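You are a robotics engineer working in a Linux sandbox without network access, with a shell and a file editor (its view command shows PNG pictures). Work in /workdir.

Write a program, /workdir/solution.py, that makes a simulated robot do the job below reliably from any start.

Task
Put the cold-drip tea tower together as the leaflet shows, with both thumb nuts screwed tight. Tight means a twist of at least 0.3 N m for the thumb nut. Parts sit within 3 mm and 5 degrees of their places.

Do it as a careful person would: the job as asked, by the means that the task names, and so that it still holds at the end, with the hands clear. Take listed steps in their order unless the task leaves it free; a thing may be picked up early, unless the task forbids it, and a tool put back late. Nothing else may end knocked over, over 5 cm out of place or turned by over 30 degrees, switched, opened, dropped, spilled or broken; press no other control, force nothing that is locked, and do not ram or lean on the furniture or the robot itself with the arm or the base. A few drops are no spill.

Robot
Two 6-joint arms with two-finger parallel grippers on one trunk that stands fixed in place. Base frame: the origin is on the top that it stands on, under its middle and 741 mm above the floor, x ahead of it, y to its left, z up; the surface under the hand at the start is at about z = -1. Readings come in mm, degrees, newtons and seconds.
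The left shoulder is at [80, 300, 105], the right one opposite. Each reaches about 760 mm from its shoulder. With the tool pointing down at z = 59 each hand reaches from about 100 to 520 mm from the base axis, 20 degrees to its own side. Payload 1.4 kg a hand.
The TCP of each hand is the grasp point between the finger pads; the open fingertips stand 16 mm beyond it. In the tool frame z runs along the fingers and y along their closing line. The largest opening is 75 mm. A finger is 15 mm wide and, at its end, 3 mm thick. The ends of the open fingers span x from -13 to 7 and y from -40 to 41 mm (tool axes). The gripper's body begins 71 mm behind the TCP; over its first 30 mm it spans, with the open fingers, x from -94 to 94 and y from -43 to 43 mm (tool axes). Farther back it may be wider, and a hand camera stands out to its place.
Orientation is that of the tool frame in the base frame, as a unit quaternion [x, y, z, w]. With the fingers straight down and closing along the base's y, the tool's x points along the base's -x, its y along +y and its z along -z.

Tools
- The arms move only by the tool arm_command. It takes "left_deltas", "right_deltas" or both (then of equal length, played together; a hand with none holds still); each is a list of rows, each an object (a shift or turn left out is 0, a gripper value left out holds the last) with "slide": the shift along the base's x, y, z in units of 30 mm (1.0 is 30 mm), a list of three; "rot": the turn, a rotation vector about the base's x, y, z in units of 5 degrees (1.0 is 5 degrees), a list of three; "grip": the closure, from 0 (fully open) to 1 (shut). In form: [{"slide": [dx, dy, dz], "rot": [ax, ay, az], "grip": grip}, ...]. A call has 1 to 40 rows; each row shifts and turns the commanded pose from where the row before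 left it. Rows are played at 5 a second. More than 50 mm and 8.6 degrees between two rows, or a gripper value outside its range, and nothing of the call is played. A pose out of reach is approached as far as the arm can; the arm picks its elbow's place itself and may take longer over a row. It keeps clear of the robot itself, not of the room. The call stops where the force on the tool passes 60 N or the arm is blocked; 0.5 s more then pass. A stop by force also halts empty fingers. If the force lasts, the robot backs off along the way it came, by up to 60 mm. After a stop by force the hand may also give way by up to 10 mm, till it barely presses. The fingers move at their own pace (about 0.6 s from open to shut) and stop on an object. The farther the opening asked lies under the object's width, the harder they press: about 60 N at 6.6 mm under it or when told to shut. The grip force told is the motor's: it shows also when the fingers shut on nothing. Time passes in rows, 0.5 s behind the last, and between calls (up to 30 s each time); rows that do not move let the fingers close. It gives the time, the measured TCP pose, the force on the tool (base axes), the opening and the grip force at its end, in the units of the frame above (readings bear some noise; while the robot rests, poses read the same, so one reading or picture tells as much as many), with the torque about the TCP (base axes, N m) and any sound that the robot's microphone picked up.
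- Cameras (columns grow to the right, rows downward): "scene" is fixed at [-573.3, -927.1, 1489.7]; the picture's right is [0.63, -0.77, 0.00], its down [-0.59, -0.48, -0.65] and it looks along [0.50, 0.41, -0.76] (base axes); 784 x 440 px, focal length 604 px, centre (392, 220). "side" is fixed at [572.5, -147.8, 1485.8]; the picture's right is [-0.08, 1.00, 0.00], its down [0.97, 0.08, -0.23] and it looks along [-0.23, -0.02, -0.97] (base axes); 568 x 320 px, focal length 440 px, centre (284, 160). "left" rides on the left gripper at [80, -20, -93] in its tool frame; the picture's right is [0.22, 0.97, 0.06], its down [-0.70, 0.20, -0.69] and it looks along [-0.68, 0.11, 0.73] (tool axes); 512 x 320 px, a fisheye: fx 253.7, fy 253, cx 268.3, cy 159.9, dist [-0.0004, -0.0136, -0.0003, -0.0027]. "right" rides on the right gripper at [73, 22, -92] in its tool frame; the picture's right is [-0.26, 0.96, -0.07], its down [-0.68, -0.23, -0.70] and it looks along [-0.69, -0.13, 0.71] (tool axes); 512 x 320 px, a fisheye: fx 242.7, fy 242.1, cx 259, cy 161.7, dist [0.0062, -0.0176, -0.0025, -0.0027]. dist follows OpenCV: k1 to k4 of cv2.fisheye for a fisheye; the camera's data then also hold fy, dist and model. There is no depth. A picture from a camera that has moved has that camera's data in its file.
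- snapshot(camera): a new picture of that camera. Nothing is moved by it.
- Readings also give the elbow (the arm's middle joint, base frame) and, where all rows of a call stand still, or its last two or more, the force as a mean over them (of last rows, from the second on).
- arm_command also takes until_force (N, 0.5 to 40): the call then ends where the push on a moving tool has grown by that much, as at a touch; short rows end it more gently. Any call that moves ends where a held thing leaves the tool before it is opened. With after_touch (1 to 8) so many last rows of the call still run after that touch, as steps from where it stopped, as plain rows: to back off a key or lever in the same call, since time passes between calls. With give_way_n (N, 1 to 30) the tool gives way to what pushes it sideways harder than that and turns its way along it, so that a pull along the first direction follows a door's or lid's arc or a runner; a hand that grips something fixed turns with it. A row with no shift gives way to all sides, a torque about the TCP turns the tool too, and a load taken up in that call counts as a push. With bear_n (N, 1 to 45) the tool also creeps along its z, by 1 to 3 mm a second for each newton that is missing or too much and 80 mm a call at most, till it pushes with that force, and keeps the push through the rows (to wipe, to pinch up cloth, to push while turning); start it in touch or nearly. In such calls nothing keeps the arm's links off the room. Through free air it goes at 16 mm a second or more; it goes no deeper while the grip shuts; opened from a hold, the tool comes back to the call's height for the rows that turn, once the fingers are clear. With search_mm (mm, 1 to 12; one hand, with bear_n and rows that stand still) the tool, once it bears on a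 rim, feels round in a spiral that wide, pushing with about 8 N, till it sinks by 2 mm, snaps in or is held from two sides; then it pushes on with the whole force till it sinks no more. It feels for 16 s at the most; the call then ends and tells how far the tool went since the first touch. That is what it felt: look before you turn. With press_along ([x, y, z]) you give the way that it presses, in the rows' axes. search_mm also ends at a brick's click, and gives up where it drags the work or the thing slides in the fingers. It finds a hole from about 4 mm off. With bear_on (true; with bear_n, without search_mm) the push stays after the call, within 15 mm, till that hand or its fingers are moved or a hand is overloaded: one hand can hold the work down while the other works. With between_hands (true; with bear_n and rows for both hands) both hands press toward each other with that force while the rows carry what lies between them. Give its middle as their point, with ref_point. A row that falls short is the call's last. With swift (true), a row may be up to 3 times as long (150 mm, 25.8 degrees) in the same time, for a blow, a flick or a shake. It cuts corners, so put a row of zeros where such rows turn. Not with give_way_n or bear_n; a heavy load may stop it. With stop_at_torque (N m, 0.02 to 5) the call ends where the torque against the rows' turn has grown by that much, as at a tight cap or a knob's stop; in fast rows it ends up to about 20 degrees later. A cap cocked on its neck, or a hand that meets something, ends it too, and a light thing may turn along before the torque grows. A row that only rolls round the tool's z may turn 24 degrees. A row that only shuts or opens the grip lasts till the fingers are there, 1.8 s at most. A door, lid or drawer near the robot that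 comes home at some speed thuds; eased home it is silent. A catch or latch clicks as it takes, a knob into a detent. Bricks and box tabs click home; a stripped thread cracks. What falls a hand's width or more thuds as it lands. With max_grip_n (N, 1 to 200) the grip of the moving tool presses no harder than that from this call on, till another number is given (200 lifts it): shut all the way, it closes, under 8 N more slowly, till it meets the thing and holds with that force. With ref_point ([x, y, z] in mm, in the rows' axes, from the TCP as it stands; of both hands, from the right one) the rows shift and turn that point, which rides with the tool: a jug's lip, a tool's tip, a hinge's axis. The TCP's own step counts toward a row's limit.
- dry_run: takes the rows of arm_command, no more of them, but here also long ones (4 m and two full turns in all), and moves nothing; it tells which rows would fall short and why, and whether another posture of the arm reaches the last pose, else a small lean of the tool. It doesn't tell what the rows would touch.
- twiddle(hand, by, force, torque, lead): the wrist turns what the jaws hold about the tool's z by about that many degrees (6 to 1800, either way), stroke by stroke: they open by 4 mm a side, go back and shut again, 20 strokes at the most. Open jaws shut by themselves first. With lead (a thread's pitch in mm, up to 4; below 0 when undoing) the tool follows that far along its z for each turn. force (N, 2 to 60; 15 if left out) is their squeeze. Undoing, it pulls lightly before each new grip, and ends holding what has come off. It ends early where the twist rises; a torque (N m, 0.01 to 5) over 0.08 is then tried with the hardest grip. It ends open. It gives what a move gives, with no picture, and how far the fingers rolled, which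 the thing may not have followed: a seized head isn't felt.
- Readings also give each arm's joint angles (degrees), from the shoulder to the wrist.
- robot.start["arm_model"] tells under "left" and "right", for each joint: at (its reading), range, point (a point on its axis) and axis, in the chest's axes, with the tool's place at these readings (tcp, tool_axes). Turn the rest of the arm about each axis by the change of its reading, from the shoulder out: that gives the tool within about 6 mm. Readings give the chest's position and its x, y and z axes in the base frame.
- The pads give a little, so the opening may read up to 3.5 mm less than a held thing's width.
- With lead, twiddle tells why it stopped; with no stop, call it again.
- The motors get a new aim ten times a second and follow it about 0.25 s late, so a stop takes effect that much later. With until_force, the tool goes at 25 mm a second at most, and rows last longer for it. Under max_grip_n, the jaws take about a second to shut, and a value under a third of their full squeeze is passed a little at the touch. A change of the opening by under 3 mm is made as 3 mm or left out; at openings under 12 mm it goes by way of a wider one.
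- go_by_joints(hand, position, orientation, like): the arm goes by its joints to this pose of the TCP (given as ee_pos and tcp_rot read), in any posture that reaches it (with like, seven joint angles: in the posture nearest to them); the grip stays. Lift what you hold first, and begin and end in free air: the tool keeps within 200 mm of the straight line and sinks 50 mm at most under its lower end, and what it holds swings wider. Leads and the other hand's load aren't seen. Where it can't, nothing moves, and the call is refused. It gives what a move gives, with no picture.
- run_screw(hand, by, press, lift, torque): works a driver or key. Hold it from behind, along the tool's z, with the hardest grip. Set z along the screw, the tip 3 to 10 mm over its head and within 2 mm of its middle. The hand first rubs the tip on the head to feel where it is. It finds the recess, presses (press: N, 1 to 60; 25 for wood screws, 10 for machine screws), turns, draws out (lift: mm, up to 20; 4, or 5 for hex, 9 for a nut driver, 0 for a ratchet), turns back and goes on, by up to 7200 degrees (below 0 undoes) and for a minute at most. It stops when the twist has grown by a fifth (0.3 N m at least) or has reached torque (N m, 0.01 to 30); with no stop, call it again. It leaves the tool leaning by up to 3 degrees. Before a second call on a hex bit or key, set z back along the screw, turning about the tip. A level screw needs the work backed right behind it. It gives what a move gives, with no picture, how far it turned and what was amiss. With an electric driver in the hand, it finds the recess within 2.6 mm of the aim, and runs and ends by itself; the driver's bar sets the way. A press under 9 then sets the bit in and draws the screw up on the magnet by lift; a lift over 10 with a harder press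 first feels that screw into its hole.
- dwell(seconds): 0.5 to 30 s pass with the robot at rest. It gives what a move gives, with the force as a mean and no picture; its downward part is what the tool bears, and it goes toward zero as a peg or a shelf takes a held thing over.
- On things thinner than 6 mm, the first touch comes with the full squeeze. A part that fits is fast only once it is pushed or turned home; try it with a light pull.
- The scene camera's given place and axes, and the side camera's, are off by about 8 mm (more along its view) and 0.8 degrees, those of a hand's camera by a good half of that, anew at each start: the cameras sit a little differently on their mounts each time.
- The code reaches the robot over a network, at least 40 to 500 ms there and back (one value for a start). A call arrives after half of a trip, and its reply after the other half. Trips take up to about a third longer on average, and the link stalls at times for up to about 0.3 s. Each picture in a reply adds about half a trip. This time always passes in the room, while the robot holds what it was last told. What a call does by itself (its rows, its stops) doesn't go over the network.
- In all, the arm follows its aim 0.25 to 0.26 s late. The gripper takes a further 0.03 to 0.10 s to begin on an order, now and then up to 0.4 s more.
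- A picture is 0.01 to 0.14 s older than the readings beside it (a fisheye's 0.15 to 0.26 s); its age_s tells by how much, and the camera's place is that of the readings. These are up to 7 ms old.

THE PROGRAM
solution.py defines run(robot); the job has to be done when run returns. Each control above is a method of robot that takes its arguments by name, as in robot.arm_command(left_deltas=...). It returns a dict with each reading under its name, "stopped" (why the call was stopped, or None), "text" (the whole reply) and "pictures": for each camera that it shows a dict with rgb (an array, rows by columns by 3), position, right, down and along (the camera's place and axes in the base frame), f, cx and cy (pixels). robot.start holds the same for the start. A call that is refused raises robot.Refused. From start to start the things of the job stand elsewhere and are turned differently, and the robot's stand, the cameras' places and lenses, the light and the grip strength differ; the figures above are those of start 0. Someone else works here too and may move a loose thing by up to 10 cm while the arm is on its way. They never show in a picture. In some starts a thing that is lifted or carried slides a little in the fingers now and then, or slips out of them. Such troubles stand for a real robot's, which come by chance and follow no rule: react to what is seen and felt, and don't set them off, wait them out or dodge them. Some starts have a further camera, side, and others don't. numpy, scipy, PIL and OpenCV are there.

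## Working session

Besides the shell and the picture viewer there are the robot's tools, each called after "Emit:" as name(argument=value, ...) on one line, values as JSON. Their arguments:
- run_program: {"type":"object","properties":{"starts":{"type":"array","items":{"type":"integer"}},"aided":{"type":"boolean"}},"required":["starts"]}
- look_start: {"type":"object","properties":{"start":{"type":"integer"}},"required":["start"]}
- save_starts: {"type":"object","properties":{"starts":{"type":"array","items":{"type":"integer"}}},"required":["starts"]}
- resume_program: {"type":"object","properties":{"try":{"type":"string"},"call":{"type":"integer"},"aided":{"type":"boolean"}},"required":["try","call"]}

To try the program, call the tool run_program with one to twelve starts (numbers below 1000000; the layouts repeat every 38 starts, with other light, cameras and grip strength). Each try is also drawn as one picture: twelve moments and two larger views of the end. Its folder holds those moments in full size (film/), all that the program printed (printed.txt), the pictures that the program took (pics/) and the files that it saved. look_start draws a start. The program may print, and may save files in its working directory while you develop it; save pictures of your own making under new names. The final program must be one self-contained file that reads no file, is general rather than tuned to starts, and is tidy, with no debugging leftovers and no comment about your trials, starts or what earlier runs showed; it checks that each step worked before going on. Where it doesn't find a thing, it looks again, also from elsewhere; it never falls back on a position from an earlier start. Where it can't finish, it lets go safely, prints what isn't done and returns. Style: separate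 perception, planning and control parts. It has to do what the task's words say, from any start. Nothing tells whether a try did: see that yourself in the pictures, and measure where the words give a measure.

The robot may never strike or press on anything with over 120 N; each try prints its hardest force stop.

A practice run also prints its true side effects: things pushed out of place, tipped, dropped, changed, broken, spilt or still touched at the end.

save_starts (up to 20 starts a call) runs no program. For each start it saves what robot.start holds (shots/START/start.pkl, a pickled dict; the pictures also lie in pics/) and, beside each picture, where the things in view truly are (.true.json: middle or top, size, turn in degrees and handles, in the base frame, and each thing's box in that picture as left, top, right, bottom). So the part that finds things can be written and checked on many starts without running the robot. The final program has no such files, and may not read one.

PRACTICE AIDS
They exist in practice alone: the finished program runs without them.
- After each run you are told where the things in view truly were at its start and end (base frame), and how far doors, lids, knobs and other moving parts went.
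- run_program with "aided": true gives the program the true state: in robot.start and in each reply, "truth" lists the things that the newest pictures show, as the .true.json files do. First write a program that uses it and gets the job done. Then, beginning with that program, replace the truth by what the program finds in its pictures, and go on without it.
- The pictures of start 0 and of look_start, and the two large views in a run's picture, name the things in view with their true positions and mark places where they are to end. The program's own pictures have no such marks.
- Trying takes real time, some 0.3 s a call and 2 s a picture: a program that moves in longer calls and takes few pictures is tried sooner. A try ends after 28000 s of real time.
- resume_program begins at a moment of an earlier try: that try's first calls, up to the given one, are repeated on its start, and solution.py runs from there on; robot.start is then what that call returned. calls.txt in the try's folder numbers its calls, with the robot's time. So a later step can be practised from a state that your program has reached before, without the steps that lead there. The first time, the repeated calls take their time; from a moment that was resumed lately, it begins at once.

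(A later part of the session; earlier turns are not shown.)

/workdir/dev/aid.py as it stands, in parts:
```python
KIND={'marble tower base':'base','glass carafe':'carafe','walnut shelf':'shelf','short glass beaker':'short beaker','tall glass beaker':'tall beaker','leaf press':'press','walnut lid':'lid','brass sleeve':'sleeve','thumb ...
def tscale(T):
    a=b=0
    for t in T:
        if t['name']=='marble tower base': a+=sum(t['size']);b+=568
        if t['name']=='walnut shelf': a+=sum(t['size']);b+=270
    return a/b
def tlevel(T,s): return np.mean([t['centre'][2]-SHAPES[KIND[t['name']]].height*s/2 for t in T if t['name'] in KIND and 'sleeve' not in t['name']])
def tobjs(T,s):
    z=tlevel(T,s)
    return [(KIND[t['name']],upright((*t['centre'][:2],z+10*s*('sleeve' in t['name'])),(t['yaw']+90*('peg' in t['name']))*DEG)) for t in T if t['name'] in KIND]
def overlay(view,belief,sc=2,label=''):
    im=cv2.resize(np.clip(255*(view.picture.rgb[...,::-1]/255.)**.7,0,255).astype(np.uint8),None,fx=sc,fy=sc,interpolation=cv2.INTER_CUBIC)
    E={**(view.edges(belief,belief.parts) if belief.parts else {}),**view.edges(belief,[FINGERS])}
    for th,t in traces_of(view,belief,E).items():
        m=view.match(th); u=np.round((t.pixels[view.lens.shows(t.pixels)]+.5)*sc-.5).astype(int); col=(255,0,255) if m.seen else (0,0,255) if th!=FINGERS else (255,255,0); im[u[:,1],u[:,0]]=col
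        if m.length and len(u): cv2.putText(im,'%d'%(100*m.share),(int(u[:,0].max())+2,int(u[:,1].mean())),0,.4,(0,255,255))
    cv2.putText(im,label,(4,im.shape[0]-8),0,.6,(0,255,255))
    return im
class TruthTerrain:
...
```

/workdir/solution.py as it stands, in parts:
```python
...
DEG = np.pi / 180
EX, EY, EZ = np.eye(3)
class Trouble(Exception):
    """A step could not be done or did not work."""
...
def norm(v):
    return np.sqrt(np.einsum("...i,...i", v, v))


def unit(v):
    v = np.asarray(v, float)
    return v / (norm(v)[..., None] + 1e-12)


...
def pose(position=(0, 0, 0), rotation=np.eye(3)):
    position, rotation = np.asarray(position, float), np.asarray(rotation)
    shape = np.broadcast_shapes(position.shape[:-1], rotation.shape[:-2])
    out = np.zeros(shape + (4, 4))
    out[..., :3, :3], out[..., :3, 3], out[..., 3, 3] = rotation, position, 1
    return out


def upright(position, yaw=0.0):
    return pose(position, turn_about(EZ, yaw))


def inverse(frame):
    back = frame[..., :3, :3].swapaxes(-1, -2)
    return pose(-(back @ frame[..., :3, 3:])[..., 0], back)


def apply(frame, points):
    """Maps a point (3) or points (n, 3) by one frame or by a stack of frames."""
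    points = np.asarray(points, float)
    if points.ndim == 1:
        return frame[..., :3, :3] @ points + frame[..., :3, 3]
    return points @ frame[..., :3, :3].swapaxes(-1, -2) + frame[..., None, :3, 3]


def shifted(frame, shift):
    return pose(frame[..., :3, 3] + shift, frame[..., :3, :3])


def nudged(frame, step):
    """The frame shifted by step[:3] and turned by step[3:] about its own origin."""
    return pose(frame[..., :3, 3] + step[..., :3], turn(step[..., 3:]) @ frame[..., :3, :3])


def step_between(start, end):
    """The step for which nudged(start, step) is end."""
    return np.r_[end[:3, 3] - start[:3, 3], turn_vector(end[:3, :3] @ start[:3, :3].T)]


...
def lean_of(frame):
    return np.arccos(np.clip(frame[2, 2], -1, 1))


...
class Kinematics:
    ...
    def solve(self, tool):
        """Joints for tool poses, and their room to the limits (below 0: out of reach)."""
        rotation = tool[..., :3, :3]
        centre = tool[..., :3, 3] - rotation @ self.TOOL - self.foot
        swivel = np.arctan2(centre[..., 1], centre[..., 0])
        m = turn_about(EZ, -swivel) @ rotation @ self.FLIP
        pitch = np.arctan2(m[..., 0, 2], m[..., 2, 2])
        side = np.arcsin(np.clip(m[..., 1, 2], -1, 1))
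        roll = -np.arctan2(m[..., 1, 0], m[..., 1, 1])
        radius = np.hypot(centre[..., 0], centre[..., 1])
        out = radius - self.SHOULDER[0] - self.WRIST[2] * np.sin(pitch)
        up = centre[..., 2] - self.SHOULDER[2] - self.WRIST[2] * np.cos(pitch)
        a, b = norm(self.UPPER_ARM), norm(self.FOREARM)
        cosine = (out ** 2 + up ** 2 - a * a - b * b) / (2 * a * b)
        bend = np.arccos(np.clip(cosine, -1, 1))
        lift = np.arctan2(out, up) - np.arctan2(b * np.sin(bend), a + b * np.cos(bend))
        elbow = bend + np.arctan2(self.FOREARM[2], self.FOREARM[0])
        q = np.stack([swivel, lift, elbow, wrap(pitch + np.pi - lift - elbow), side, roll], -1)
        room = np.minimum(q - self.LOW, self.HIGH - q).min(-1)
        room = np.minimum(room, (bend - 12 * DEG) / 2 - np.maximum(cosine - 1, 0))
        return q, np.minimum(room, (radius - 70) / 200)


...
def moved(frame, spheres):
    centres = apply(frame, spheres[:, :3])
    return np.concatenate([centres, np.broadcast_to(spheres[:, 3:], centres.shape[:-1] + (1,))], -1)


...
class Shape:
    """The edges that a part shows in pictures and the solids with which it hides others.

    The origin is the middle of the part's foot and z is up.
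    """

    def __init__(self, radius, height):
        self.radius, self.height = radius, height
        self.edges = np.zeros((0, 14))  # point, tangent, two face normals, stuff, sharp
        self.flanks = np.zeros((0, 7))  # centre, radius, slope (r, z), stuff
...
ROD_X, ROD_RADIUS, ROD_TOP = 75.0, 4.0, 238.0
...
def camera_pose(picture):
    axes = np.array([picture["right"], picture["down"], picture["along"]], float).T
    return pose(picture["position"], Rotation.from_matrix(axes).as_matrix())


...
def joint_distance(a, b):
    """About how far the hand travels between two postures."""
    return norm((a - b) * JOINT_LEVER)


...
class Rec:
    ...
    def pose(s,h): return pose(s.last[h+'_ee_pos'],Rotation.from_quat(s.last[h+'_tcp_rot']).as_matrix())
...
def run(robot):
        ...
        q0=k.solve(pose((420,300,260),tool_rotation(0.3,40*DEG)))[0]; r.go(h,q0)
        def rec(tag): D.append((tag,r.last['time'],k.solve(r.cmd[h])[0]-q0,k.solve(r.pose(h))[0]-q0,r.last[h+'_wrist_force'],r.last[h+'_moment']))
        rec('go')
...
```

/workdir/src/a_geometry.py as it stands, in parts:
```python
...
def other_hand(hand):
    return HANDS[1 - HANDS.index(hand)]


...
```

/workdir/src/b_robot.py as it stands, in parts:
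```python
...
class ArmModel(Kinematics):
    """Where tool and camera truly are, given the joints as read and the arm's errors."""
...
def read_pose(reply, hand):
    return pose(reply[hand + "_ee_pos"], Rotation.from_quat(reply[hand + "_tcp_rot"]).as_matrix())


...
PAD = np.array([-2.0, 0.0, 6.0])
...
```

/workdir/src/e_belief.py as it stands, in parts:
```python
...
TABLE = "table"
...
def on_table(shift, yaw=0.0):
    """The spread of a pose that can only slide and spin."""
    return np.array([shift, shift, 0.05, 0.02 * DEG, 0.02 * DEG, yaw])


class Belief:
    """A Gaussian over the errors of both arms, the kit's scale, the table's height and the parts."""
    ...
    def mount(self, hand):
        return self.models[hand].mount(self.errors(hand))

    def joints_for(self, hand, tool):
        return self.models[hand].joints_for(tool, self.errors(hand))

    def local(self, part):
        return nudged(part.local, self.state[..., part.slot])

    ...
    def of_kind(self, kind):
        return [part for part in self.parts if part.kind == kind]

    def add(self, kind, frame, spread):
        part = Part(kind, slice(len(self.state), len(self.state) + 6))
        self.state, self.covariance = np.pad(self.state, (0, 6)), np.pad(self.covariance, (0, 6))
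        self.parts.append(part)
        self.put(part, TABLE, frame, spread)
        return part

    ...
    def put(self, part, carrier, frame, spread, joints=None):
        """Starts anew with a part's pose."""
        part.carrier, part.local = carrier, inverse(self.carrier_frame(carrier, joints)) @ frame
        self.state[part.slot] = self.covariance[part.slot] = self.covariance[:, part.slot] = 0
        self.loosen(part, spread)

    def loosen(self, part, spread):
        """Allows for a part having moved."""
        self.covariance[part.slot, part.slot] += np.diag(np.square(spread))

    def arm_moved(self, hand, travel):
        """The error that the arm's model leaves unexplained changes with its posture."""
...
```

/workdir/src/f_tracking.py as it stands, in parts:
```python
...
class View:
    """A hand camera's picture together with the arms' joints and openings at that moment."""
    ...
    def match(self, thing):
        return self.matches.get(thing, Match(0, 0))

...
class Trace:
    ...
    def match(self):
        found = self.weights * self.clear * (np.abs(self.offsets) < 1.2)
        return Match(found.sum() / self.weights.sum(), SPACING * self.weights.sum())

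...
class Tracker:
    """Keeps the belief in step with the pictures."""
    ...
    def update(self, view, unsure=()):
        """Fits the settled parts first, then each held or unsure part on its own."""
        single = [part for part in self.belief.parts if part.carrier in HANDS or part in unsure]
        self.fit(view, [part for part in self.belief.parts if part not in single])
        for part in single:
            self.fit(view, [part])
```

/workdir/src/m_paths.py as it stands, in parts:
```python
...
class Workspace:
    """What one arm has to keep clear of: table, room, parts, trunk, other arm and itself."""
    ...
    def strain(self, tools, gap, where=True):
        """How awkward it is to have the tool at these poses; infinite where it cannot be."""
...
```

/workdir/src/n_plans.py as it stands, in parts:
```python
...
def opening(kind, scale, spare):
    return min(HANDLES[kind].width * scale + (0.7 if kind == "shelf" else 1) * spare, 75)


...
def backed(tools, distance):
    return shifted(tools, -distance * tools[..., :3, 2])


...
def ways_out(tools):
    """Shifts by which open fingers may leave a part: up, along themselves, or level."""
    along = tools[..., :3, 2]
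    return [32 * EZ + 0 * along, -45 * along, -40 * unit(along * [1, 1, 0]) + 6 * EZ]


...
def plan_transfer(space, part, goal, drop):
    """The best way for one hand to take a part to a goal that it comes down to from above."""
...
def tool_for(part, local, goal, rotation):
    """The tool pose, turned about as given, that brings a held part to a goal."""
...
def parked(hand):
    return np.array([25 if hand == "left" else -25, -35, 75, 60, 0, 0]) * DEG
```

```bash
cd /workdir && cat > src/s_control.py <<'E'


# =============================================================================
# Control: moving the arms and taking pictures
# =============================================================================

class Blocked(Trouble):
    """An arm met something on its way."""


class Arm:
    """Moves one arm to true poses, making up for the lag of its soft joints."""

    LAG = np.array([0.2, 0.08, 0.03, 0.17, 0.25, 0.2]) * DEG
    MOST_ROWS = 40

    def __init__(self, robot, belief, hand):
        self.robot, self.belief, self.hand, self.model = robot, belief, hand, belief.models[hand]
        self.reply, self.command = robot.start, self.model.rest
        self.read_joints, self.slack, self.lag = self.model.rest_joints, 0.0, np.zeros(6)

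    @property
    def joints(self):
        return self.read_joints + self.slack * np.eye(6)[0]

    @property
    def tool(self):
        return self.belief.tool(self.hand, self.joints)

    @property
    def gap(self):
        return self.reply[self.hand + "_finger_gap"]

    def note(self, tool, passed=()):
        """Takes in a pose as read; the first joint, which bears no weight, trails within its play."""
        q = self.model.solve(tool)[0]
        for change in np.diff([self.read_joints[0], *passed, q[0]]):
            self.slack = np.clip(self.slack - change, -ArmModel.PLAY[0], ArmModel.PLAY[0])
        self.belief.arm_moved(self.hand, joint_distance(q, self.read_joints))
        self.read_joints = q

    def send(self, rows, passed=(), **options):
        """Plays rows and tells whether all of them ran."""
        self.reply = self.robot.arm_command(**{self.hand + "_deltas": rows}, **options)
        self.note(read_pose(self.reply, self.hand), passed)
        if self.reply["stopped"] or "out of reach" in self.reply["text"]:
            self.command, self.lag = read_pose(self.reply, self.hand), np.zeros(6)
            return False
        return True

    def play(self, joints, **options):
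        """Passes through postures, one a row, and tells whether it got to the last."""
        bias = self.model.solve(self.command)[0] - self.joints - self.lag
        bias, before, aims = np.clip(bias, -1.5 * DEG, 1.5 * DEG), self.joints, []
        for q in joints:
            self.lag = np.clip(self.lag + 0.7 * (q - before), -self.LAG, self.LAG)
            bias, before = bias * np.exp(-joint_distance(q, before) / 60), q
            aims.append(q + self.lag + bias)
        for first in range(0, len(aims), self.MOST_ROWS):
            rows = []
            for aim in self.model.tool(aims[first:first + self.MOST_ROWS]):
                step, self.command = step_between(self.command, aim), aim
                rows.append({"slide": (step[:3] / 30).tolist(), "rot": (step[3:] / (5 * DEG)).tolist()})
            if not self.send(rows, joints[first:first + self.MOST_ROWS - 1, 0], **options):
                return False
        return True

    def follow(self, path, pace):
        """Goes along a joint path, easing in and out at its corners."""
        joints = []
        for a, b in zip(path, path[1:]):
            for count in itertools.count(1 + int(joint_distance(a, b) / pace / 1.5)):
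                time_share = np.linspace(0, 1, count + 1)
                line = a + np.outer(time_share - 0.08 * np.sin(2 * np.pi * time_share), b - a)
                tools = self.model.tool(line)
                steps = np.array([step_between(*pair) for pair in zip(tools, tools[1:])])
                if norm(steps[:, :3]).max() < pace and norm(steps[:, 3:]).max() < 7.5 * DEG:
                    break
            joints += list(line[1:])
        if not self.play(np.array(joints)):
            raise Blocked(f"the {self.hand} arm was stopped on its way: {self.reply['stopped']}")

    def glide(self, goal, pace=5.0, **options):
        """Moves the tool in a straight line and tells whether it got there."""
        start = self.tool
        step = step_between(start, goal)
        count = 1 + int(max(norm(step[:3]), 100 * norm(step[3:])) / pace)
        return self.trace(nudged(start, np.outer(np.arange(1, count + 1) / count, step)), **options)

    def trace(self, tools, **options):
        joints, room = self.belief.joints_for(self.hand, tools)
        if room.min() < -2 * DEG:
            raise Trouble(f"a move is out of the {self.hand} arm's reach")
        return self.play(joints, **options)

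    def settle(self, goal, tolerance, point=PAD, tries=4):
        """Corrects the pose until a point of the tool reads within a tolerance of its goal."""
        for _ in range(tries):
            if norm(apply(self.tool, point) - apply(goal, point)) < tolerance:
                break
            self.glide(nudged(self.tool, 0.75 * step_between(self.tool, goal)))

    def open_to(self, gap):
        self.send([{"grip": float(np.clip(1 - gap / 75, 0, 1))}])

    def shut(self, squeeze):
        self.send([{"grip": 1.0}], max_grip_n=squeeze)


class Rig:
    """Both arms and their cameras, with all that is known about the scene."""

    SETTLING_TIME = 0.4

    def __init__(self, robot):
        self.robot, self.belief = robot, Belief(robot.start)
        self.tracker, self.terrain = Tracker(self.belief), None
        self.arms = {hand: Arm(robot, self.belief, hand) for hand in HANDS}
        self.finger_looks = dict.fromkeys(HANDS, 4)

    @property
    def joints(self):
        return {hand: arm.joints for hand, arm in self.arms.items()}

    def frame(self, part):
        return self.belief.frame(part, self.joints)

    def workspace(self, hand):
        return Workspace(self.belief, self.terrain, hand, self.joints)

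    def go(self, hand, goal):
        """Takes an arm, with what it holds, to a posture."""
        arm, load = self.arms[hand], None
        if joint_distance(arm.joints, goal) < 12:
            return
        for part in self.belief.parts:
            if part.carrier == hand:
                load = moved(self.belief.local(part), part.shape.body * self.belief.scale)
        path = self.workspace(hand).path(arm.joints, goal, arm.gap, load)
        if path is None:
            raise Trouble(f"no clear way for the {hand} arm")
        arm.follow(path, 45 if load is None else 32)

    def reach(self, hand, tool):
        q, room = self.belief.joints_for(hand, tool)
        if room < -1 * DEG:
            raise Trouble(f"a pose is out of the {hand} arm's reach")
        self.go(hand, q)

    def look(self, hand, unsure=()):
        """Takes a picture and brings the belief up to date with it."""
        time.sleep(self.SETTLING_TIME)
        arm, shot = self.arms[hand], self.robot.snapshot(camera=hand)["pictures"][hand]
        arm.note(camera_pose(shot) @ inverse(arm.model.bracket))
        view = View(hand, shot, self.joints, {name: each.gap for name, each in self.arms.items()})
        if self.finger_looks[hand]:
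            self.tracker.fit(view, [FINGERS])
            self.finger_looks[hand] -= int(view.match(FINGERS).seen)
        self.tracker.update(view, unsure)
        return view
E
cat > src/t_job.py <<'E'


# =============================================================================
# The job
# =============================================================================

GRASPED = np.array([0.8, 0.5, 0.8, 0.7 * DEG, 2 * DEG, 0.7 * DEG])
CREPT = np.array([0.2, 0.05, 0.2, 0.1 * DEG, 0.4 * DEG, 0.1 * DEG])
SEATED = np.array([0.8, 0.8, 1.5, 1 * DEG, 1 * DEG, 0.5 * DEG])


class Job:
    def __init__(self, rig):
        self.rig, self.belief = rig, rig.belief

    @property
    def base(self):
        return self.belief.of_kind("base")[0]

    def seat(self, step):
        return self.rig.frame(self.base) @ pose(np.array([step.x, 0, step.z]) * self.belief.scale)

    def choose(self, step):
        parts = [part for part in self.belief.of_kind(step.kind) if part.carrier == TABLE]
        joints = {hand: parked(hand) for hand in HANDS}
        plans = [(plan_transfer(Workspace(self.belief, self.rig.terrain, hand, joints), part, self.seat(step),
                                (step.entry - step.z) * self.belief.scale), part)
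                 for hand in HANDS for part in parts]
        plan, part = min(plans, key=lambda entry: entry[0].cost)
        if not np.isfinite(plan.cost):
            raise Trouble("no plan")
        return plan, part

    def pick(self, part, plan):
        rig, belief, hand = self.rig, self.belief, plan.hand
        arm, held = rig.arms[hand], inverse(rig.frame(part)) @ plan.grasp
        rig.go(other_hand(hand), parked(other_hand(hand)))
        arm.open_to(opening(part.kind, belief.scale, 20))
        rig.reach(hand, backed(plan.grasp, STAND_OFF))
        for distance in (25, 0):
            belief.loosen(part, on_table(1, 0.5 * DEG))
            if not rig.look(hand, [part]).match(part).seen:
                raise Trouble(f"the {part.kind} is not where it was")
            arm.glide(backed(rig.frame(part) @ held, distance), until_force=20)
        rig.look(hand)
        arm.settle(rig.frame(part) @ held, 0.8)
        arm.shut(HANDLES[part.kind].squeeze)
        frame = rig.frame(part)
        across = arm.tool[:3, 1]
        frame = shifted(frame, across * ((arm.tool - frame @ held)[:3, 3] @ across))
        belief.put(part, hand, frame, np.zeros(6), rig.joints)
        belief.loosen(part, GRASPED * (3 if part.kind == "shelf" else 1), PAD)
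        arm.glide(shifted(arm.tool, LIFT * EZ))
        rig.look(hand)

    def place(self, part, plan, step):
        rig, belief, hand = self.rig, self.belief, plan.hand
        arm, spin = rig.arms[hand], upright((0, 0, 0), np.pi * (plan.goal[:3, 0] @ self.seat(step)[:3, 0] < 0))
        drop = (step.entry - step.z) * belief.scale

        def tool_at(height):
            return tool_for(part, belief.local(part), shifted(self.seat(step) @ spin, height * EZ), plan.release[:3, :3])

        def misfit():
            points = np.outer([-ROD_X, ROD_X] if part.kind == "shelf" else [0], EX) * belief.scale
            return apply(inverse(self.seat(step) @ spin) @ rig.frame(part), points) - points

        rig.reach(hand, tool_at(drop + HOVER))
        for attempt in range(6):
            belief.loosen(part, CREPT, PAD)
            rig.look(hand)
            if attempt and norm(misfit()[:, :2]).max() < step.tolerance:
                break
            arm.glide(tool_at(drop + 3), 2)
            arm.settle(tool_at(drop + 3), step.tolerance, belief.local(part)[:3, 3])
        for height in [h for h in np.arange(drop - 8, 3, -40)] + [-1]:
            arm.glide(tool_at(height), 2 if height > drop - 20 else 4, until_force=20)
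            belief.loosen(part, CREPT, PAD)
            rig.look(hand)
        arm.open_to(opening(part.kind, belief.scale, 14))
        belief.put(part, self.base, self.seat(step) @ spin, SEATED)
        belief.loosen(self.base, on_table(0.3, 0.2 * DEG))
        self.leave(hand)
        rig.look(hand, [part])

    def leave(self, hand):
        arm, space = self.rig.arms[hand], self.rig.workspace(hand)
        tools = np.array([[shifted(arm.tool, share * way) for share in (0.4, 1)] for way in ways_out(arm.tool)])
        q, room = self.belief.joints_for(hand, tools)
        margins = space.margins(q.reshape(-1, 6), arm.gap).min(1).reshape(room.shape)
        arm.glide(tools[np.argmax(np.minimum(margins, 15).sum(1) - 100 * (room.min(1) < 0)), 1])
E
python3 - <<'E'
s=open('/workdir/src/e_belief.py').read()
s=s.replace('''    def loosen(self, part, spread):
        """Allows for a part having moved."""
        self.covariance[part.slot, part.slot] += np.diag(np.square(spread))
''','''    def loosen(self, part, spread, pivot=None):
        """Allows for a part having shifted, and turned about its foot or a point of its carrier."""
        root = np.diag(spread)
        if pivot is not None:
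            root[:3, 3:] = np.cross(root[3:, 3:], self.local(part)[:3, 3] - pivot).T
        self.covariance[part.slot, part.slot] += root @ root.T
''')
open('/workdir/src/e_belief.py','w').write(s)
E
cat > dev/h3.py <<'E'


import pickle,os,traceback
np.set_printoptions(precision=1,suppress=True,linewidth=200,floatmode='fixed')
NOTES=[]
def say(*a): NOTES.append(' '.join(str(x) for x in a))
class Spy:
    def __init__(s,r): s.r=r; s.start=r.start; s.Refused=r.Refused; s.log=[('start',{},r.start)]; s.last=r.start; s.truth=r.start.get('truth',[])
    def __getattr__(s,name):
        def f(**k):
            o=getattr(s.r,name)(**k); s.log.append((name,k,o)); s.truth=o.get('truth',s.truth)
            if 'time' in o: s.last=o
            if o.get('stopped') or 'out of reach' in o['text'] or 'sound' in o['text'] or 'heard' in o['text']: say('  !!',len(s.log)-1,name,o.get('stopped'),[l for l in o['text'].split('\n') if not l.startswith(('left','right','chest','time'))])
            return o
        return f
def tcmp(rig,part):
    F=rig.frame(part); c=apply(F,(0,0,part.shape.height*rig.belief.scale/2)); T=[t for t in rig.robot.truth if KIND.get(t['name'])==part.kind]
    if not T: return ''
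    t=min(T,key=lambda t:norm(np.array(t['centre'])-c)); return 'err%s%s'%(c-t['centre'],' tilt%s'%t['tilt'] if t.get('tilt') else '')
_look=Rig.look
def look(s,hand,*a,**k):
    v=_look(s,hand,*a,**k); n=len(s.robot.log)-1; b=s.belief; os.makedirs('ov',exist_ok=True)
    cv2.imwrite('ov/%04d.jpg'%n,overlay(v,b,label='%d %s'%(n,hand)),[1,92])
    txt=''; B=b.of_kind('base')
    for p in b.parts:
        if p.carrier in HANDS or (a and p in a[0]):
            R=inverse(s.frame(B[0]))@s.frame(p) if B else pose(); m=v.match(p)
            txt+=' | %s %d%%/%d in base %s lean %.1f %s'%(p.kind,100*m.share,m.length,R[:3,3]/b.scale,lean_of(R)/DEG,tcmp(s,p))
    if B and v.match(B[0]).length: txt+=' | base %d%% %s'%(100*v.match(B[0]).share,tcmp(s,B[0]))
    say('  look',n,hand[0],'t%.0f gap%.1f'%(s.robot.last['time'],s.arms[hand].gap),np.array(s.arms[hand].reply[hand+'_wrist_force']),txt)
    return v
Rig.look=look
_send=Arm.send
def send(s,*a,**k):
    c=s.command; r=_send(s,*a,**k); s.reply['cmd']=c; s.reply['lag']=s.lag; return r
Arm.send=send
def checkpoint(rig,tag):
    r=rig.robot; b=rig.belief
    d=dict(n=len(r.log)-1,state=b.state,cov=b.covariance,models={h:m.__dict__ for h,m in b.models.items()},parts=[(p.kind,p.carrier if isinstance(p.carrier,str) else b.parts.index(p.carrier),p.local) for p in b.parts],
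           arms={h:{k:getattr(a,k) for k in('command','read_joints','slack','lag')} for h,a in rig.arms.items()},terrain=rig.terrain.__dict__,tclass=type(rig.terrain).__name__)
    pickle.dump(d,open('ck_%s.pkl'%tag,'wb')); say('CHECKPOINT',tag,d['n'])
def restore(rig,d):
    b=rig.belief
    for k,c,l in d['parts']: b.add(k,pose(),np.zeros(6))
    for p,(k,c,l) in zip(b.parts,d['parts']): p.carrier=c if isinstance(c,str) else b.parts[c]; p.local=l
    b.state,b.covariance=d['state'],d['cov']; rig.finger_looks=dict.fromkeys(HANDS,0)
    for h in HANDS: b.models[h].__dict__.update(d['models'][h]); rig.arms[h].__dict__.update(d['arms'][h])
    c=globals()[d['tclass']]; rig.terrain=c.__new__(c); rig.terrain.__dict__.update(d['terrain'])
def aided_start(rig):
    b=rig.belief; T=rig.robot.truth; s=tscale(T); rig.terrain=TruthTerrain(T); rng=np.random.default_rng(0)
    for k,F in tobjs(T,s): b.add(k,shifted(F,(0,0,b.level-tlevel(T,s))),on_table(3,2*DEG))
    for h in HANDS: rig.tracker.fit(View(h,rig.robot.start['pictures'][h],rig.joints,dict(left=75,right=75)),[FINGERS]); rig.go(h,parked(h))
    for h in HANDS:
        sp=rig.workspace(h); Q=rng.uniform(np.array([-100,-50,30,-85,-70,-112])*DEG,np.array([100,112,160,85,70,112])*DEG,(30000,6)); Tl=b.tool(h,Q); C=Tl@b.mount(h)
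        v=apply(inverse(C),(330,100 if h=='left' else -100,0)); m=(unit(v)@unit([0,-.27,1])>.95)&(C[:,2,3]>280)&(norm(v)<450)
        c=sp.strain(Tl[m],75); 
        for t in Tl[m][np.argsort(c)[:40:10]]: rig.reach(h,t); rig.look(h)
        rig.go(h,parked(h))
def refresh(rig):
    b=rig.belief; T=rig.robot.truth
    for t in T:
        if t['name'] in KIND and t['centre'][2]<60:
            ps=b.of_kind(KIND[t['name']]); d=[norm(rig.frame(p)[:2,3]-t['centre'][:2]) for p in ps]
            if min(d)>8:
                p=max([p for p in ps if p.carrier==TABLE],key=lambda p:min(norm(rig.frame(p)[:2,3]-u['centre'][:2]) for u in T if u['name']==t['name'])); say('moved',p.kind,d)
                b.put(p,TABLE,upright((*t['centre'][:2],rig.frame(p)[2,3]),t['yaw']*DEG),on_table(2,DEG))
def run(robot):
    spy=Spy(robot); t0=time.time()
    try: main(spy)
    except Exception: say(traceback.format_exc()); print(traceback.format_exc()[-600:])
    finally:
        pickle.dump(spy.log,open('log.pkl','wb')); say('real',time.time()-t0); open('notes.txt','w').write('\n'.join(NOTES)+'\n')
E
cat > dev/e3.py <<'E'
def main(robot):
    rig=Rig(robot); aided_start(rig); job=Job(rig)
    for i,step in enumerate(STEPS):
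        checkpoint(rig,str(i))
        for k in range(3):
            refresh(rig); plan,part=job.choose(step); say(step.name,plan.hand,'tilt %.0f cost %.1f'%(-np.arcsin(plan.grasp[2,0])/DEG,plan.cost))
            try: job.pick(part,plan); break
            except Trouble as e: say(e)
        job.place(part,plan,step)
    for h in HANDS: rig.go(h,parked(h))
E
cat src/*.py dev/aid.py dev/h3.py dev/e3.py > solution.py
```

```text
(no output)
```

Emit:
run_program(starts=[15,1], aided=true)

```text
start 15: the program ran to its end; ended at 63 s after 22 calls; force stops 0; side effects: none; picture: runs/009_start15/film.png
truly, at the start (base frame, mm): marble tower base middle [268.0, 3.0, 110.0], turned 147.0 degrees; glass carafe middle [461.0, -65.0, 35.0], turned -83.0 degrees; walnut shelf middle [230.0, 258.0, -3.0], turned -80.0 degrees; walnut shelf middle [363.0, 243.0, -3.0], turned -96.0 degrees; short glass beaker middle [360.0, -283.0, 24.0], turned 4.0 degrees; tall glass beaker middle [373.0, -367.0, 38.0], turned -133.0 degrees; leaf press middle [311.0, -223.0, 24.0], turned -56.0 degrees; walnut lid middle [209.0, -365.0, 6.0], turned -151.0 degrees; brass sleeve middle [251.0, 391.0, 42.0], turned -84.0 degrees; brass sleeve middle [326.0, 397.0, 42.0], turned 148.0 degrees; thumb nut middle [493.0, 23.0, 2.0], turned 117.0 degrees; thumb nut middle [431.0, 159.0, 2.0], turned 162.0 degrees; leaflet middle [535.0, -393.0, 122.0], turned -97.0 degrees; peg board middle [296.0, 398.0, 5.0], turned -70.0 degrees; tea leaf carton middle [646.0, 405.0, 60.0], turned -94.0 degrees
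truly, at the end (base frame, mm): marble tower base middle [268.0, 3.0, 110.0], turned 147.0 degrees; glass carafe middle [461.0, -65.0, 35.0], turned -83.0 degrees; walnut shelf middle [230.0, 258.0, -3.0], turned -80.0 degrees; walnut shelf middle [363.0, 243.0, -3.0], turned -96.0 degrees; short glass beaker middle [360.0, -283.0, 24.0], turned 4.0 degrees; tall glass beaker middle [373.0, -367.0, 38.0], turned -133.0 degrees; leaf press middle [311.0, -223.0, 24.0], turned -56.0 degrees; walnut lid middle [209.0, -365.0, 6.0], turned -151.0 degrees; brass sleeve middle [251.0, 391.0, 42.0], turned -84.0 degrees; brass sleeve middle [326.0, 397.0, 42.0], turned 148.0 degrees; thumb nut middle [493.0, 23.0, 2.0], turned 117.0 degrees; thumb nut middle [431.0, 159.0, 2.0], turned 162.0 degrees; leaflet middle [535.0, -393.0, 122.0], turned -97.0 degrees
Traceback (most recent call last):
  File "solution.py", line 1637, in run
    try: main(spy)
         ~~~~^^^^^
  File "solution.py", line 1649, in main
    job.place(part,plan,step)
    ~~~~~~~~~^^^^^^^^^^^^^^^^
  File "solution.py", line 1519, in place
    rig.reach(hand, tool_at(drop + HOVER))
    ~~~~~~~~~^^^^^^^^^^^^^^^^^^^^^^^^^^^^^
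  File "solution.py", line 1438, in reach
    raise Trouble(f"a pose is out of the {hand} arm's reach")
<run_path>.Trouble: a pose is out of the left arm's reach

start 1: the program ran to its end; ended at 385 s after 233 calls; force stops 0; side effects: drip shelf1 is still touched; picture: runs/009_start1/film.png
truly, at the start (base frame, mm): marble tower base middle [262.0, -67.0, 115.0], turned -21.0 degrees; glass carafe middle [403.0, -258.0, 39.0], turned -67.0 degrees; walnut shelf middle [220.0, 162.0, 1.0], turned 36.0 degrees; walnut shelf middle [365.0, 197.0, 1.0], turned -88.0 degrees; short glass beaker middle [468.0, -138.0, 28.0], turned 105.0 degrees; tall glass beaker middle [149.0, -235.0, 42.0], turned -99.0 degrees; leaf press middle [301.0, -315.0, 28.0], turned -162.0 degrees; walnut lid middle [382.0, -470.0, 10.0], turned 74.0 degrees; brass sleeve middle [299.0, 314.0, 46.0], turned 60.0 degrees; brass sleeve middle [355.0, 328.0, 46.0], turned -54.0 degrees; thumb nut middle [468.0, 120.0, 6.0], turned 4.0 degrees; thumb nut middle [286.0, 57.0, 6.0], turned 111.0 degrees; peg board middle [337.0, 333.0, 9.0], turned -79.0 degrees; leaflet middle [645.0, -344.0, 128.0], turned -93.0 degrees; tea leaf carton middle [623.0, 415.0, 61.0], turned -91.0 degrees
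truly, at the end (base frame, mm): marble tower base middle [262.0, -67.0, 115.0], turned -21.0 degrees; glass carafe middle [260.0, -66.0, 55.0], turned -13.0 degrees; walnut shelf middle [262.0, -66.0, 120.0], turned -21.0 degrees; walnut shelf middle [363.0, 201.0, 36.0], turned -87.0 degrees; short glass beaker middle [263.0, -66.0, 143.0], turned 136.0 degrees; tall glass beaker middle [149.0, -235.0, 42.0], turned -99.0 degrees; leaf press middle [264.0, -65.0, 163.0], turned -148.0 degrees; walnut lid middle [382.0, -470.0, 10.0], turned 74.0 degrees; brass sleeve middle [191.0, -40.0, 167.0], turned -60.0 degrees; brass sleeve middle [332.0, -93.0, 167.0], turned -156.0 degrees; thumb nut middle [468.0, 120.0, 6.0], turned 4.0 degrees; thumb nut middle [286.0, 57.0, 6.0], turned 111.0 degrees; peg board middle [337.0, 333.0, 9.0], turned -79.0 degrees; tea leaf carton middle [623.0, 415.0, 61.0], turned -91.0 degrees
Traceback (most recent call last):
  File "solution.py", line 1637, in run
    try: main(spy)
         ~~~~^^^^^
  File "solution.py", line 1649, in main
    job.place(part,plan,step)
    ~~~~~~~~~^^^^^^^^^^^^^^^^
  File "solution.py", line 1519, in place
    rig.reach(hand, tool_at(drop + HOVER))
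    ~~~~~~~~~^^^^^^^^^^^^^^^^^^^^^^^^^^^^^
  File "solution.py", line 1438, in reach
    raise Trouble(f"a pose is out of the {hand} arm's reach")
<run_path>.Trouble: a pose is out of the left arm's reach
```

```bash
cd /workdir && head -20 runs/009_start15/notes.txt | cut -c1-190; grep -v '^  File\|^    ' runs/009_start1/notes.txt | cut -c1-190
```

```text
  look 4 l t15 gap74.9 [1.4 2.7 2.0]  | base 84% err[ 0.2  0.2 -0.2]
  look 6 l t18 gap74.9 [-3.4  0.7 -4.1]  | base 84% err[0.1 0.0 0.7]
  look 9 r t30 gap74.9 [-0.2  0.6  0.7]  | base 73% err[ 0.2  0.0 -0.1]
  look 12 r t41 gap74.9 [-0.3  0.8  2.8]  | base 87% err[ 0.2 -0.0 -0.1]
  look 14 r t46 gap74.9 [-3.2 -0.2 -3.4]  | base 85% err[0.1 0.0 0.2]
CHECKPOINT 0 15
carafe left tilt 60 cost 1.4
  look 18 l t58 gap59.0 [-4.5  1.8  1.0]  | carafe 44%/147 in base [-197.9  -47.4    0.0] lean 0.0 err[-0.6 -0.1 -0.5] | base 69% err[ 0.1  0.1 -0.3]
the carafe is not where it was
carafe left tilt 60 cost 1.4
  look 20 l t61 gap59.0 [-2.3  1.6  1.2]  | carafe 45%/147 in base [-197.9  -47.4    0.0] lean 0.0 err[-0.6 -0.1 -0.5] | base 66% err[ 0.1  0.1 -0.3]
the carafe is not where it was
carafe left tilt 60 cost 1.4
  look 22 l t63 gap59.0 [-3.0  1.1  0.6]  | carafe 44%/147 in base [-197.9  -47.4   -0.0] lean 0.0 err[-0.6 -0.1 -0.5] | base 70% err[ 0.1  0.1 -0.3]
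the carafe is not where it was
Traceback (most recent call last):
  File "solution.py", line 1637, in run
    try: main(spy)
         ~~~~^^^^^
  File "solution.py", line 1649, in main
  look 4 l t14 gap75.1 [1.9 0.1 2.9]  | base 92% err[-0.5  0.3  0.1]
CHECKPOINT 0 17
carafe right tilt 40 cost 1.4
  look 20 r t68 gap59.1 [ 0.0 -2.2  3.0]  | carafe 71%/181 in base [ 199.3 -127.6   -0.0] lean 0.0 err[ 0.3 -0.9  0.0] | base 92% err[-0.3  0.4 -0.3]
  look 22 r t71 gap59.1 [-1.6  0.2  1.0]  | carafe 71%/203 in base [ 199.5 -127.6   -0.0] lean 0.0 err[ 0.5 -1.2 -0.1] | base 99% err[-0.4  0.4 -0.4]
  look 24 r t74 gap59.1 [0.4 1.1 2.0] 
  look 27 r t78 gap41.3 [ 0.5  0.3 -4.2]  | carafe 53%/193 in base [ 197.9 -128.4   32.5] lean 0.4 err[ 0.4 -0.6 -0.3] tilt1
  look 29 r t87 gap41.3 [ 0.3 -0.1  0.8]  | carafe 29%/191 in base [-0.3 -1.3 30.7] lean 0.5 err[ 0.0  0.5 -0.1] tilt2 | base 82% err[-0.4  0.3 -0.3]
  look 34 r t91 gap41.3 [-2.8 -2.8 -3.5]  | carafe 50%/191 in base [-0.5 -1.5 24.1] lean 1.3 err[ 0.3 -0.2 -0.7] tilt1 | base 82% err[-0.4  0.3 -0.3]
  look 37 r t94 gap41.3 [2.9 3.4 1.1]  | carafe 39%/192 in base [-0.4  0.5 25.2] lean 0.1 err[-0.6 -0.1 -0.6] | base 86% err[-0.4  0.3 -0.3]
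  look 39 r t97 gap41.3 [ 0.9 -0.8 -0.3]  | carafe 49%/155 in base [-1.0 -0.4 16.6] lean 0.2 err[-0.4 -0.7 -0.2] | base 90% err[-0.4  0.3 -0.3]
  look 42 r t101 gap53.2 [-0.7  1.2 -2.5]  | carafe 83%/163 in base [-0.6  0.0 15.9] lean 0.3 err[ 1.2 -0.5  0.0] | base 86% err[-0.5  0.1 -0.2]
CHECKPOINT 1 42
lower shelf left tilt 30 cost 2.1
  look 46 l t112 gap33.8 [0.4 0.5 2.1]  | shelf 97%/723 in base [-119.8  196.5    0.0] lean 0.0 err[ 0.2 -0.0 -0.4] | base 85% err[-0.4  0.2 -0.2]
  look 48 l t115 gap33.8 [-1.3 -0.1  1.5]  | shelf 93%/747 in base [-119.6  196.5    0.1] lean 0.0 err[ 0.4 -0.1 -0.4] | base 94% err[-0.4  0.2 -0.2]
  look 50 l t118 gap33.8 [ 0.2 -0.6  2.9]  | base 94% err[-0.4  0.3 -0.2]
  look 53 l t122 gap21.1 [ 0.7 -0.4 -3.0]  | shelf 93%/691 in base [-121.4  197.6   34.0] lean 0.2 err[-0.8 -0.3 -0.0] | base 92% err[-0.4  0.3 -0.2]
  look 55 l t130 gap21.1 [ 2.5 -3.1  2.4]  | shelf 95%/682 in base [ -0.4  -1.3 247.4] lean 0.4 err[-0.2  0.2  0.5] tilt1 | base 91% err[-0.3  0.3 -0.2]
  look 61 l t135 gap21.1 [-3.6  3.9 -5.2]  | shelf 96%/684 in base [  0.4  -1.0 240.2] lean 0.1 err[ 0.7 -0.7  0.2] | base 93% err[-0.3  0.3 -0.2]
  look 67 l t140 gap21.1 [ 1.2 -1.4  1.8]  | shelf 96%/685 in base [ -0.3  -0.4 241.1] lean 0.1 err[0.2 0.1 0.2] | base 93% err[-0.3  0.3 -0.2]
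  look 69 l t143 gap21.1 [ 3.9 -5.7  3.9]  | shelf 97%/685 in base [ -0.9   0.2 228.4] lean 0.6 err[-0.0 -0.2  0.5] tilt1 | base 95% err[-0.3  0.3 -0.1]
  look 71 l t146 gap21.1 [ 2.9 -5.4  3.7]  | shelf 95%/629 in base [ -0.7   0.0 188.8] lean 0.1 err[ 0.0 -0.4  0.5] | base 90% err[-0.2  0.3 -0.1]
  look 73 l t150 gap21.1 [ 3.3 -5.0  1.9]  | shelf 96%/619 in base [ -0.8   0.1 150.2] lean 0.3 err[ 0.0 -0.3  0.5] tilt1 | base 87% err[-0.3  0.3 -0.1]
  look 75 l t153 gap21.1 [-0.2  0.9 -0.2]  | shelf 89%/610 in base [ -0.8  -0.3 118.1] lean 0.3 err[-0.1  0.3  0.0] | base 85% err[-0.3  0.3 -0.1]
  look 78 l t157 gap30.0 [-3.3  4.6 -3.6]  | shelf 91%/611 in base [ -0.7  -0.2 118.1] lean 0.2 err[0.0 0.4 0.0] | base 90% err[-0.3  0.3 -0.1]
CHECKPOINT 2 78
short beaker right tilt 45 cost 1.1
  look 82 r t169 gap70.2 [-1.7 -1.3  2.3]  | short beaker 80%/448 in base [216.6   8.0  -0.1] lean 0.0 err[ 0.8  0.2 -0.1] | base 88% err[-0.3  0.3 -0.2]
  look 84 r t172 gap70.2 [-2.5 -1.8  0.6]  | short beaker 57%/494 in base [216.5   7.8  -0.1] lean 0.0 err[ 0.6  0.1 -0.1] | base 92% err[-0.3  0.3 -0.3]
  look 86 r t175 gap70.2 [-2.8 -2.3  1.1]  | base 86% err[-0.3  0.3 -0.3]
  look 92 r t183 gap49.7 [-0.7  1.1 -3.2]  | short beaker 59%/497 in base [214.2   4.8  30.9] lean 1.1 err[ 0.0 -0.6  0.1] tilt1 | base 99% err[-0.3  0.3 -0.3]
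  look 94 r t189 gap49.7 [1.8 2.9 2.4]  | short beaker 42%/499 in base [ -0.6  -2.7 138.3] lean 0.8 err[-0.7 -0.7  0.6] tilt1 | base 86% err[-0.4  0.1 -0.2]
  look 99 r t194 gap49.7 [ 1.0  0.2 -3.3]  | short beaker 43%/499 in base [  0.8   0.3 132.1] lean 0.1 err[-0.5 -0.9  0.4] | base 88% err[-0.4  0.2 -0.2]
  look 101 r t196 gap49.7 [ 0.9 -0.8 -3.2]  | short beaker 44%/499 in base [  0.0   0.4 133.4] lean 0.3 err[-0.3 -0.7  0.6] | base 86% err[-0.4  0.1 -0.3]
  look 103 r t198 gap49.7 [ 1.3 -0.8  1.0]  | short beaker 41%/422 in base [ -1.3  -0.7 122.8] lean 0.1 err[-0.9  0.0  0.9] | base 89% err[-0.4  0.2 -0.3]
  look 105 r t201 gap49.7 [1.1 0.5 3.9]  | short beaker 37%/336 in base [  0.5   0.9 114.3] lean 0.3 err[-0.7 -0.3  0.3] | base 91% err[-0.4  0.1 -0.3]
  look 108 r t206 gap64.8 [0.3 2.2 0.9]  | short beaker 54%/310 in base [  0.4   1.2 114.1] lean 1.3 err[-0.1  0.8  0.1] | base 87% err[-0.3  0.2 -0.3]
CHECKPOINT 3 108
leaf press right tilt 45 cost 0.9
  look 111 r t211 gap33.8 [0.7 0.4 1.1]  | press 92%/368 in base [ 125.5 -215.6    0.1] lean 0.0 err[ 0.4 -0.4 -0.1] | base 84% err[-0.5  0.2 -0.2]
  look 113 r t214 gap33.8 [-0.6 -2.7  2.4]  | press 88%/431 in base [ 125.4 -215.7    0.1] lean 0.0 err[ 0.2 -0.5 -0.0] | base 88% err[-0.5  0.2 -0.2]
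  look 115 r t216 gap33.8 [-1.4 -1.8  2.2]  | base 91% err[-0.5  0.1 -0.2]
  look 118 r t221 gap12.7 [-0.1 -0.5 -4.0]  | press 89%/404 in base [ 124.8 -215.0   35.9] lean 0.3 err[-0.1 -0.7  0.1] | base 89% err[-0.6  0.1 -0.2]
  look 120 r t229 gap12.7 [-0.3  0.1  1.9]  | press 87%/405 in base [  2.4   0.5 190.8] lean 0.4 err[-0.4 -0.4  0.6] | base 79% err[-0.6  0.1 -0.2]
  look 125 r t234 gap12.7 [1.3 2.3 2.3]  | press 89%/405 in base [ -0.7   0.4 183.3] lean 0.1 err[-0.0 -0.4 -0.0] | base 81% err[-0.6  0.1 -0.2]
  look 127 r t236 gap12.7 [1.1 2.8 3.0]  | press 74%/404 in base [  0.9   0.0 173.5] lean 0.1 err[ 0.3 -0.3  0.1] | base 78% err[-0.5  0.1 -0.2]
  look 129 r t240 gap12.7 [0.6 1.7 7.1]  | press 73%/402 in base [  1.7   1.9 133.9] lean 0.7 err[-0.5  0.0  0.2] tilt1 | base 69% err[-0.5  0.1 -0.2]
  look 132 r t244 gap27.8 [-1.5  0.8 -2.0]  | press 76%/391 in base [  1.3   1.2 134.1] lean 0.1 err[-0.7 -1.3  0.4] | base 71% err[-0.4  0.0 -0.2]
CHECKPOINT 4 132
first sleeve left tilt 45 cost 1.3
  look 136 l t256 gap38.1 [0.2 1.4 1.0]  | sleeve 92%/284 in base [-102.3  365.5    9.5] lean 0.1 err[-0.2  0.4  0.1]
  look 138 l t259 gap38.1 [-1.4 -1.4  1.9]  | sleeve 92%/271 in base [-102.3  365.5    9.5] lean 0.1 err[-0.2  0.4  0.1]
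  look 140 l t261 gap38.1 [-1.3 -1.0  3.0] 
  look 145 l t267 gap16.5 [ 0.1  0.0 -4.1]  | sleeve 93%/167 in base [-103.8  363.7   43.8] lean 1.2 err[-0.6 -0.3  0.7]
  look 147 l t274 gap16.5 [ 0.8  0.8 -2.4]  | sleeve 90%/167 in base [-77.8   0.3 245.1] lean 0.5 err[-0.2 -0.8  0.6] | base 90% err[-0.4  0.1 -0.1]
  look 153 l t280 gap16.5 [ 0.6 -1.6  2.3]  | sleeve 90%/167 in base [-74.5  -0.8 240.5] lean 0.1 err[ 0.2 -0.6  1.0] | base 88% err[-0.3  0.2 -0.1]
  look 159 l t285 gap16.5 [-1.7  2.5 -4.8]  | sleeve 86%/167 in base [-74.7  -0.9 240.4] lean 0.2 err[ 0.1 -0.8  0.8] | base 92% err[-0.3  0.3 -0.1]
  look 164 l t289 gap16.5 [ 0.0 -0.9  0.6]  | sleeve 93%/167 in base [-75.6  -0.8 240.9] lean 0.1 err[ 0.1 -0.2  0.3] | base 91% err[-0.3  0.3 -0.1]
  look 169 l t293 gap16.5 [-1.0  2.5 -4.4]  | sleeve 87%/167 in base [-74.9  -0.3 240.5] lean 0.1 err[ 0.0 -0.0  0.9] | base 91% err[-0.3  0.3 -0.1]
  look 171 l t296 gap16.5 [ 2.0 -3.6  2.8]  | sleeve 82%/167 in base [-75.8   0.4 229.0] lean 0.3 err[-0.4 -0.0  0.3] | base 96% err[-0.3  0.4 -0.1]
  look 173 l t299 gap16.5 [ 2.9 -5.6  4.3]  | sleeve 84%/167 in base [-75.6   0.4 190.3] lean 0.2 err[-0.5 -0.1  0.2] | base 94% err[-0.3  0.4 -0.2]
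  look 175 l t303 gap16.5 [ 2.5 -3.8  2.3]  | sleeve 85%/167 in base [-75.7   0.4 150.3] lean 0.4 err[-0.6 -0.0  0.9] | base 84% err[-0.3  0.5 -0.1]
  look 177 l t306 gap16.5 [-0.1 -0.6  3.4]  | sleeve 84%/134 in base [-75.1  -0.3 130.2] lean 0.2 err[-0.3  0.4  0.6] | base 84% err[-0.2  0.5 -0.1]
  look 180 l t310 gap32.4 [ 1.2 -2.4  1.8]  | sleeve 85%/263 in base [-75.2  -0.1 130.1] lean 0.3 err[-0.1  0.8  0.4] | base 85% err[-0.2  0.4 -0.1]
CHECKPOINT 5 180
second sleeve left tilt 45 cost 1.3
  look 183 l t318 gap38.3 [ 2.9 -2.7  2.5]  | sleeve 89%/285 in base [-54.2 398.1   9.8] lean 0.0 err[0.1 0.2 0.2]
  look 185 l t320 gap38.3 [ 4.1 -1.5  1.2]  | sleeve 91%/271 in base [-54.1 398.0   9.8] lean 0.0 err[ 0.1 -0.0  0.2]
  look 187 l t323 gap38.3 [ 0.2 -0.9  3.0] 
  look 190 l t327 gap17.3 [ 0.2  0.3 -3.9]  | sleeve 94%/167 in base [-57.1 397.5  43.8] lean 0.4 err[-0.6 -0.3  0.6] tilt1
  look 192 l t334 gap17.3 [-0.6  0.5 -1.3]  | sleeve 78%/167 in base [ 72.9   2.0 245.8] lean 0.8 err[0.4 0.3 0.2] tilt1 | base 96% err[-0.2  0.4 -0.1]
  look 198 l t340 gap17.3 [-0.3  0.5  0.0]  | sleeve 78%/167 in base [ 73.9  -0.4 240.1] lean 0.4 err[0.4 0.2 0.5] tilt1 | base 97% err[-0.2  0.4 -0.1]
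  look 204 l t345 gap17.3 [ 4.4 -4.2  3.4]  | sleeve 83%/167 in base [ 74.3   0.1 240.9] lean 0.2 err[-0.1  0.4  0.3] | base 97% err[-0.2  0.4 -0.1]
  look 210 l t350 gap17.3 [ 5.2 -5.5  4.8]  | sleeve 78%/167 in base [ 74.8  -0.2 238.3] lean 0.2 err[0.2 1.0 0.7] | base 97% err[-0.2  0.4 -0.1]
  look 212 l t352 gap17.3 [ 5.4 -6.1  5.8]  | sleeve 88%/167 in base [ 73.8   0.4 228.9] lean 0.4 err[-0.4  0.8  1.2] tilt1 | base 99% err[-0.1  0.4 -0.1]
  look 214 l t356 gap17.3 [ 3.1 -5.4  3.6]  | sleeve 86%/167 in base [ 73.9   0.4 190.2] lean 0.5 err[-0.2  0.8  1.2] tilt1 | base 99% err[-0.1  0.4 -0.1]
  look 216 l t359 gap17.3 [ 4.6 -6.9  2.4]  | sleeve 88%/167 in base [ 74.3  -0.1 148.8] lean 0.5 err[-0.0  0.4  0.5] tilt1 | base 70% err[-0.2  0.6 -0.0]
  look 218 l t362 gap17.3 [-0.2  1.2 -1.6]  | sleeve 65%/134 in base [ 74.4   0.3 130.1] lean 0.1 err[-0.0  0.0  0.6] | base 77% err[-0.2  0.6 -0.0]
  look 221 l t366 gap32.4 [ 0.0 -0.5 -3.4]  | sleeve 88%/256 in base [ 74.9   0.1 129.7] lean 0.1 err[ 0.4 -0.4  0.2] | base 78% err[-0.1  0.5  0.0]
CHECKPOINT 6 221
upper shelf left tilt 30 cost 2.1
  look 224 l t374 gap35.4 [-0.7  0.2  1.6]  | shelf 97%/770 in base [  1.6 280.3  -0.2] lean 0.0 err[-0.3  0.2 -0.1]
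  look 226 l t376 gap35.4 [-1.3  0.0  1.5]  | shelf 96%/791 in base [  1.6 280.3  -0.3] lean 0.0 err[-0.2  0.2 -0.1]
  look 228 l t379 gap35.4 [-0.5 -0.8  2.7] 
  look 233 l t385 gap20.8 [ 1.3 -0.7 -2.8]  | shelf 87%/700 in base [ -1.2 283.1  34.5] lean 0.5 err[ 0.1 -0.2 -0.0]
Traceback (most recent call last):
<run_path>.Trouble: a pose is out of the left arm's reach

real 415.3525025844574
```

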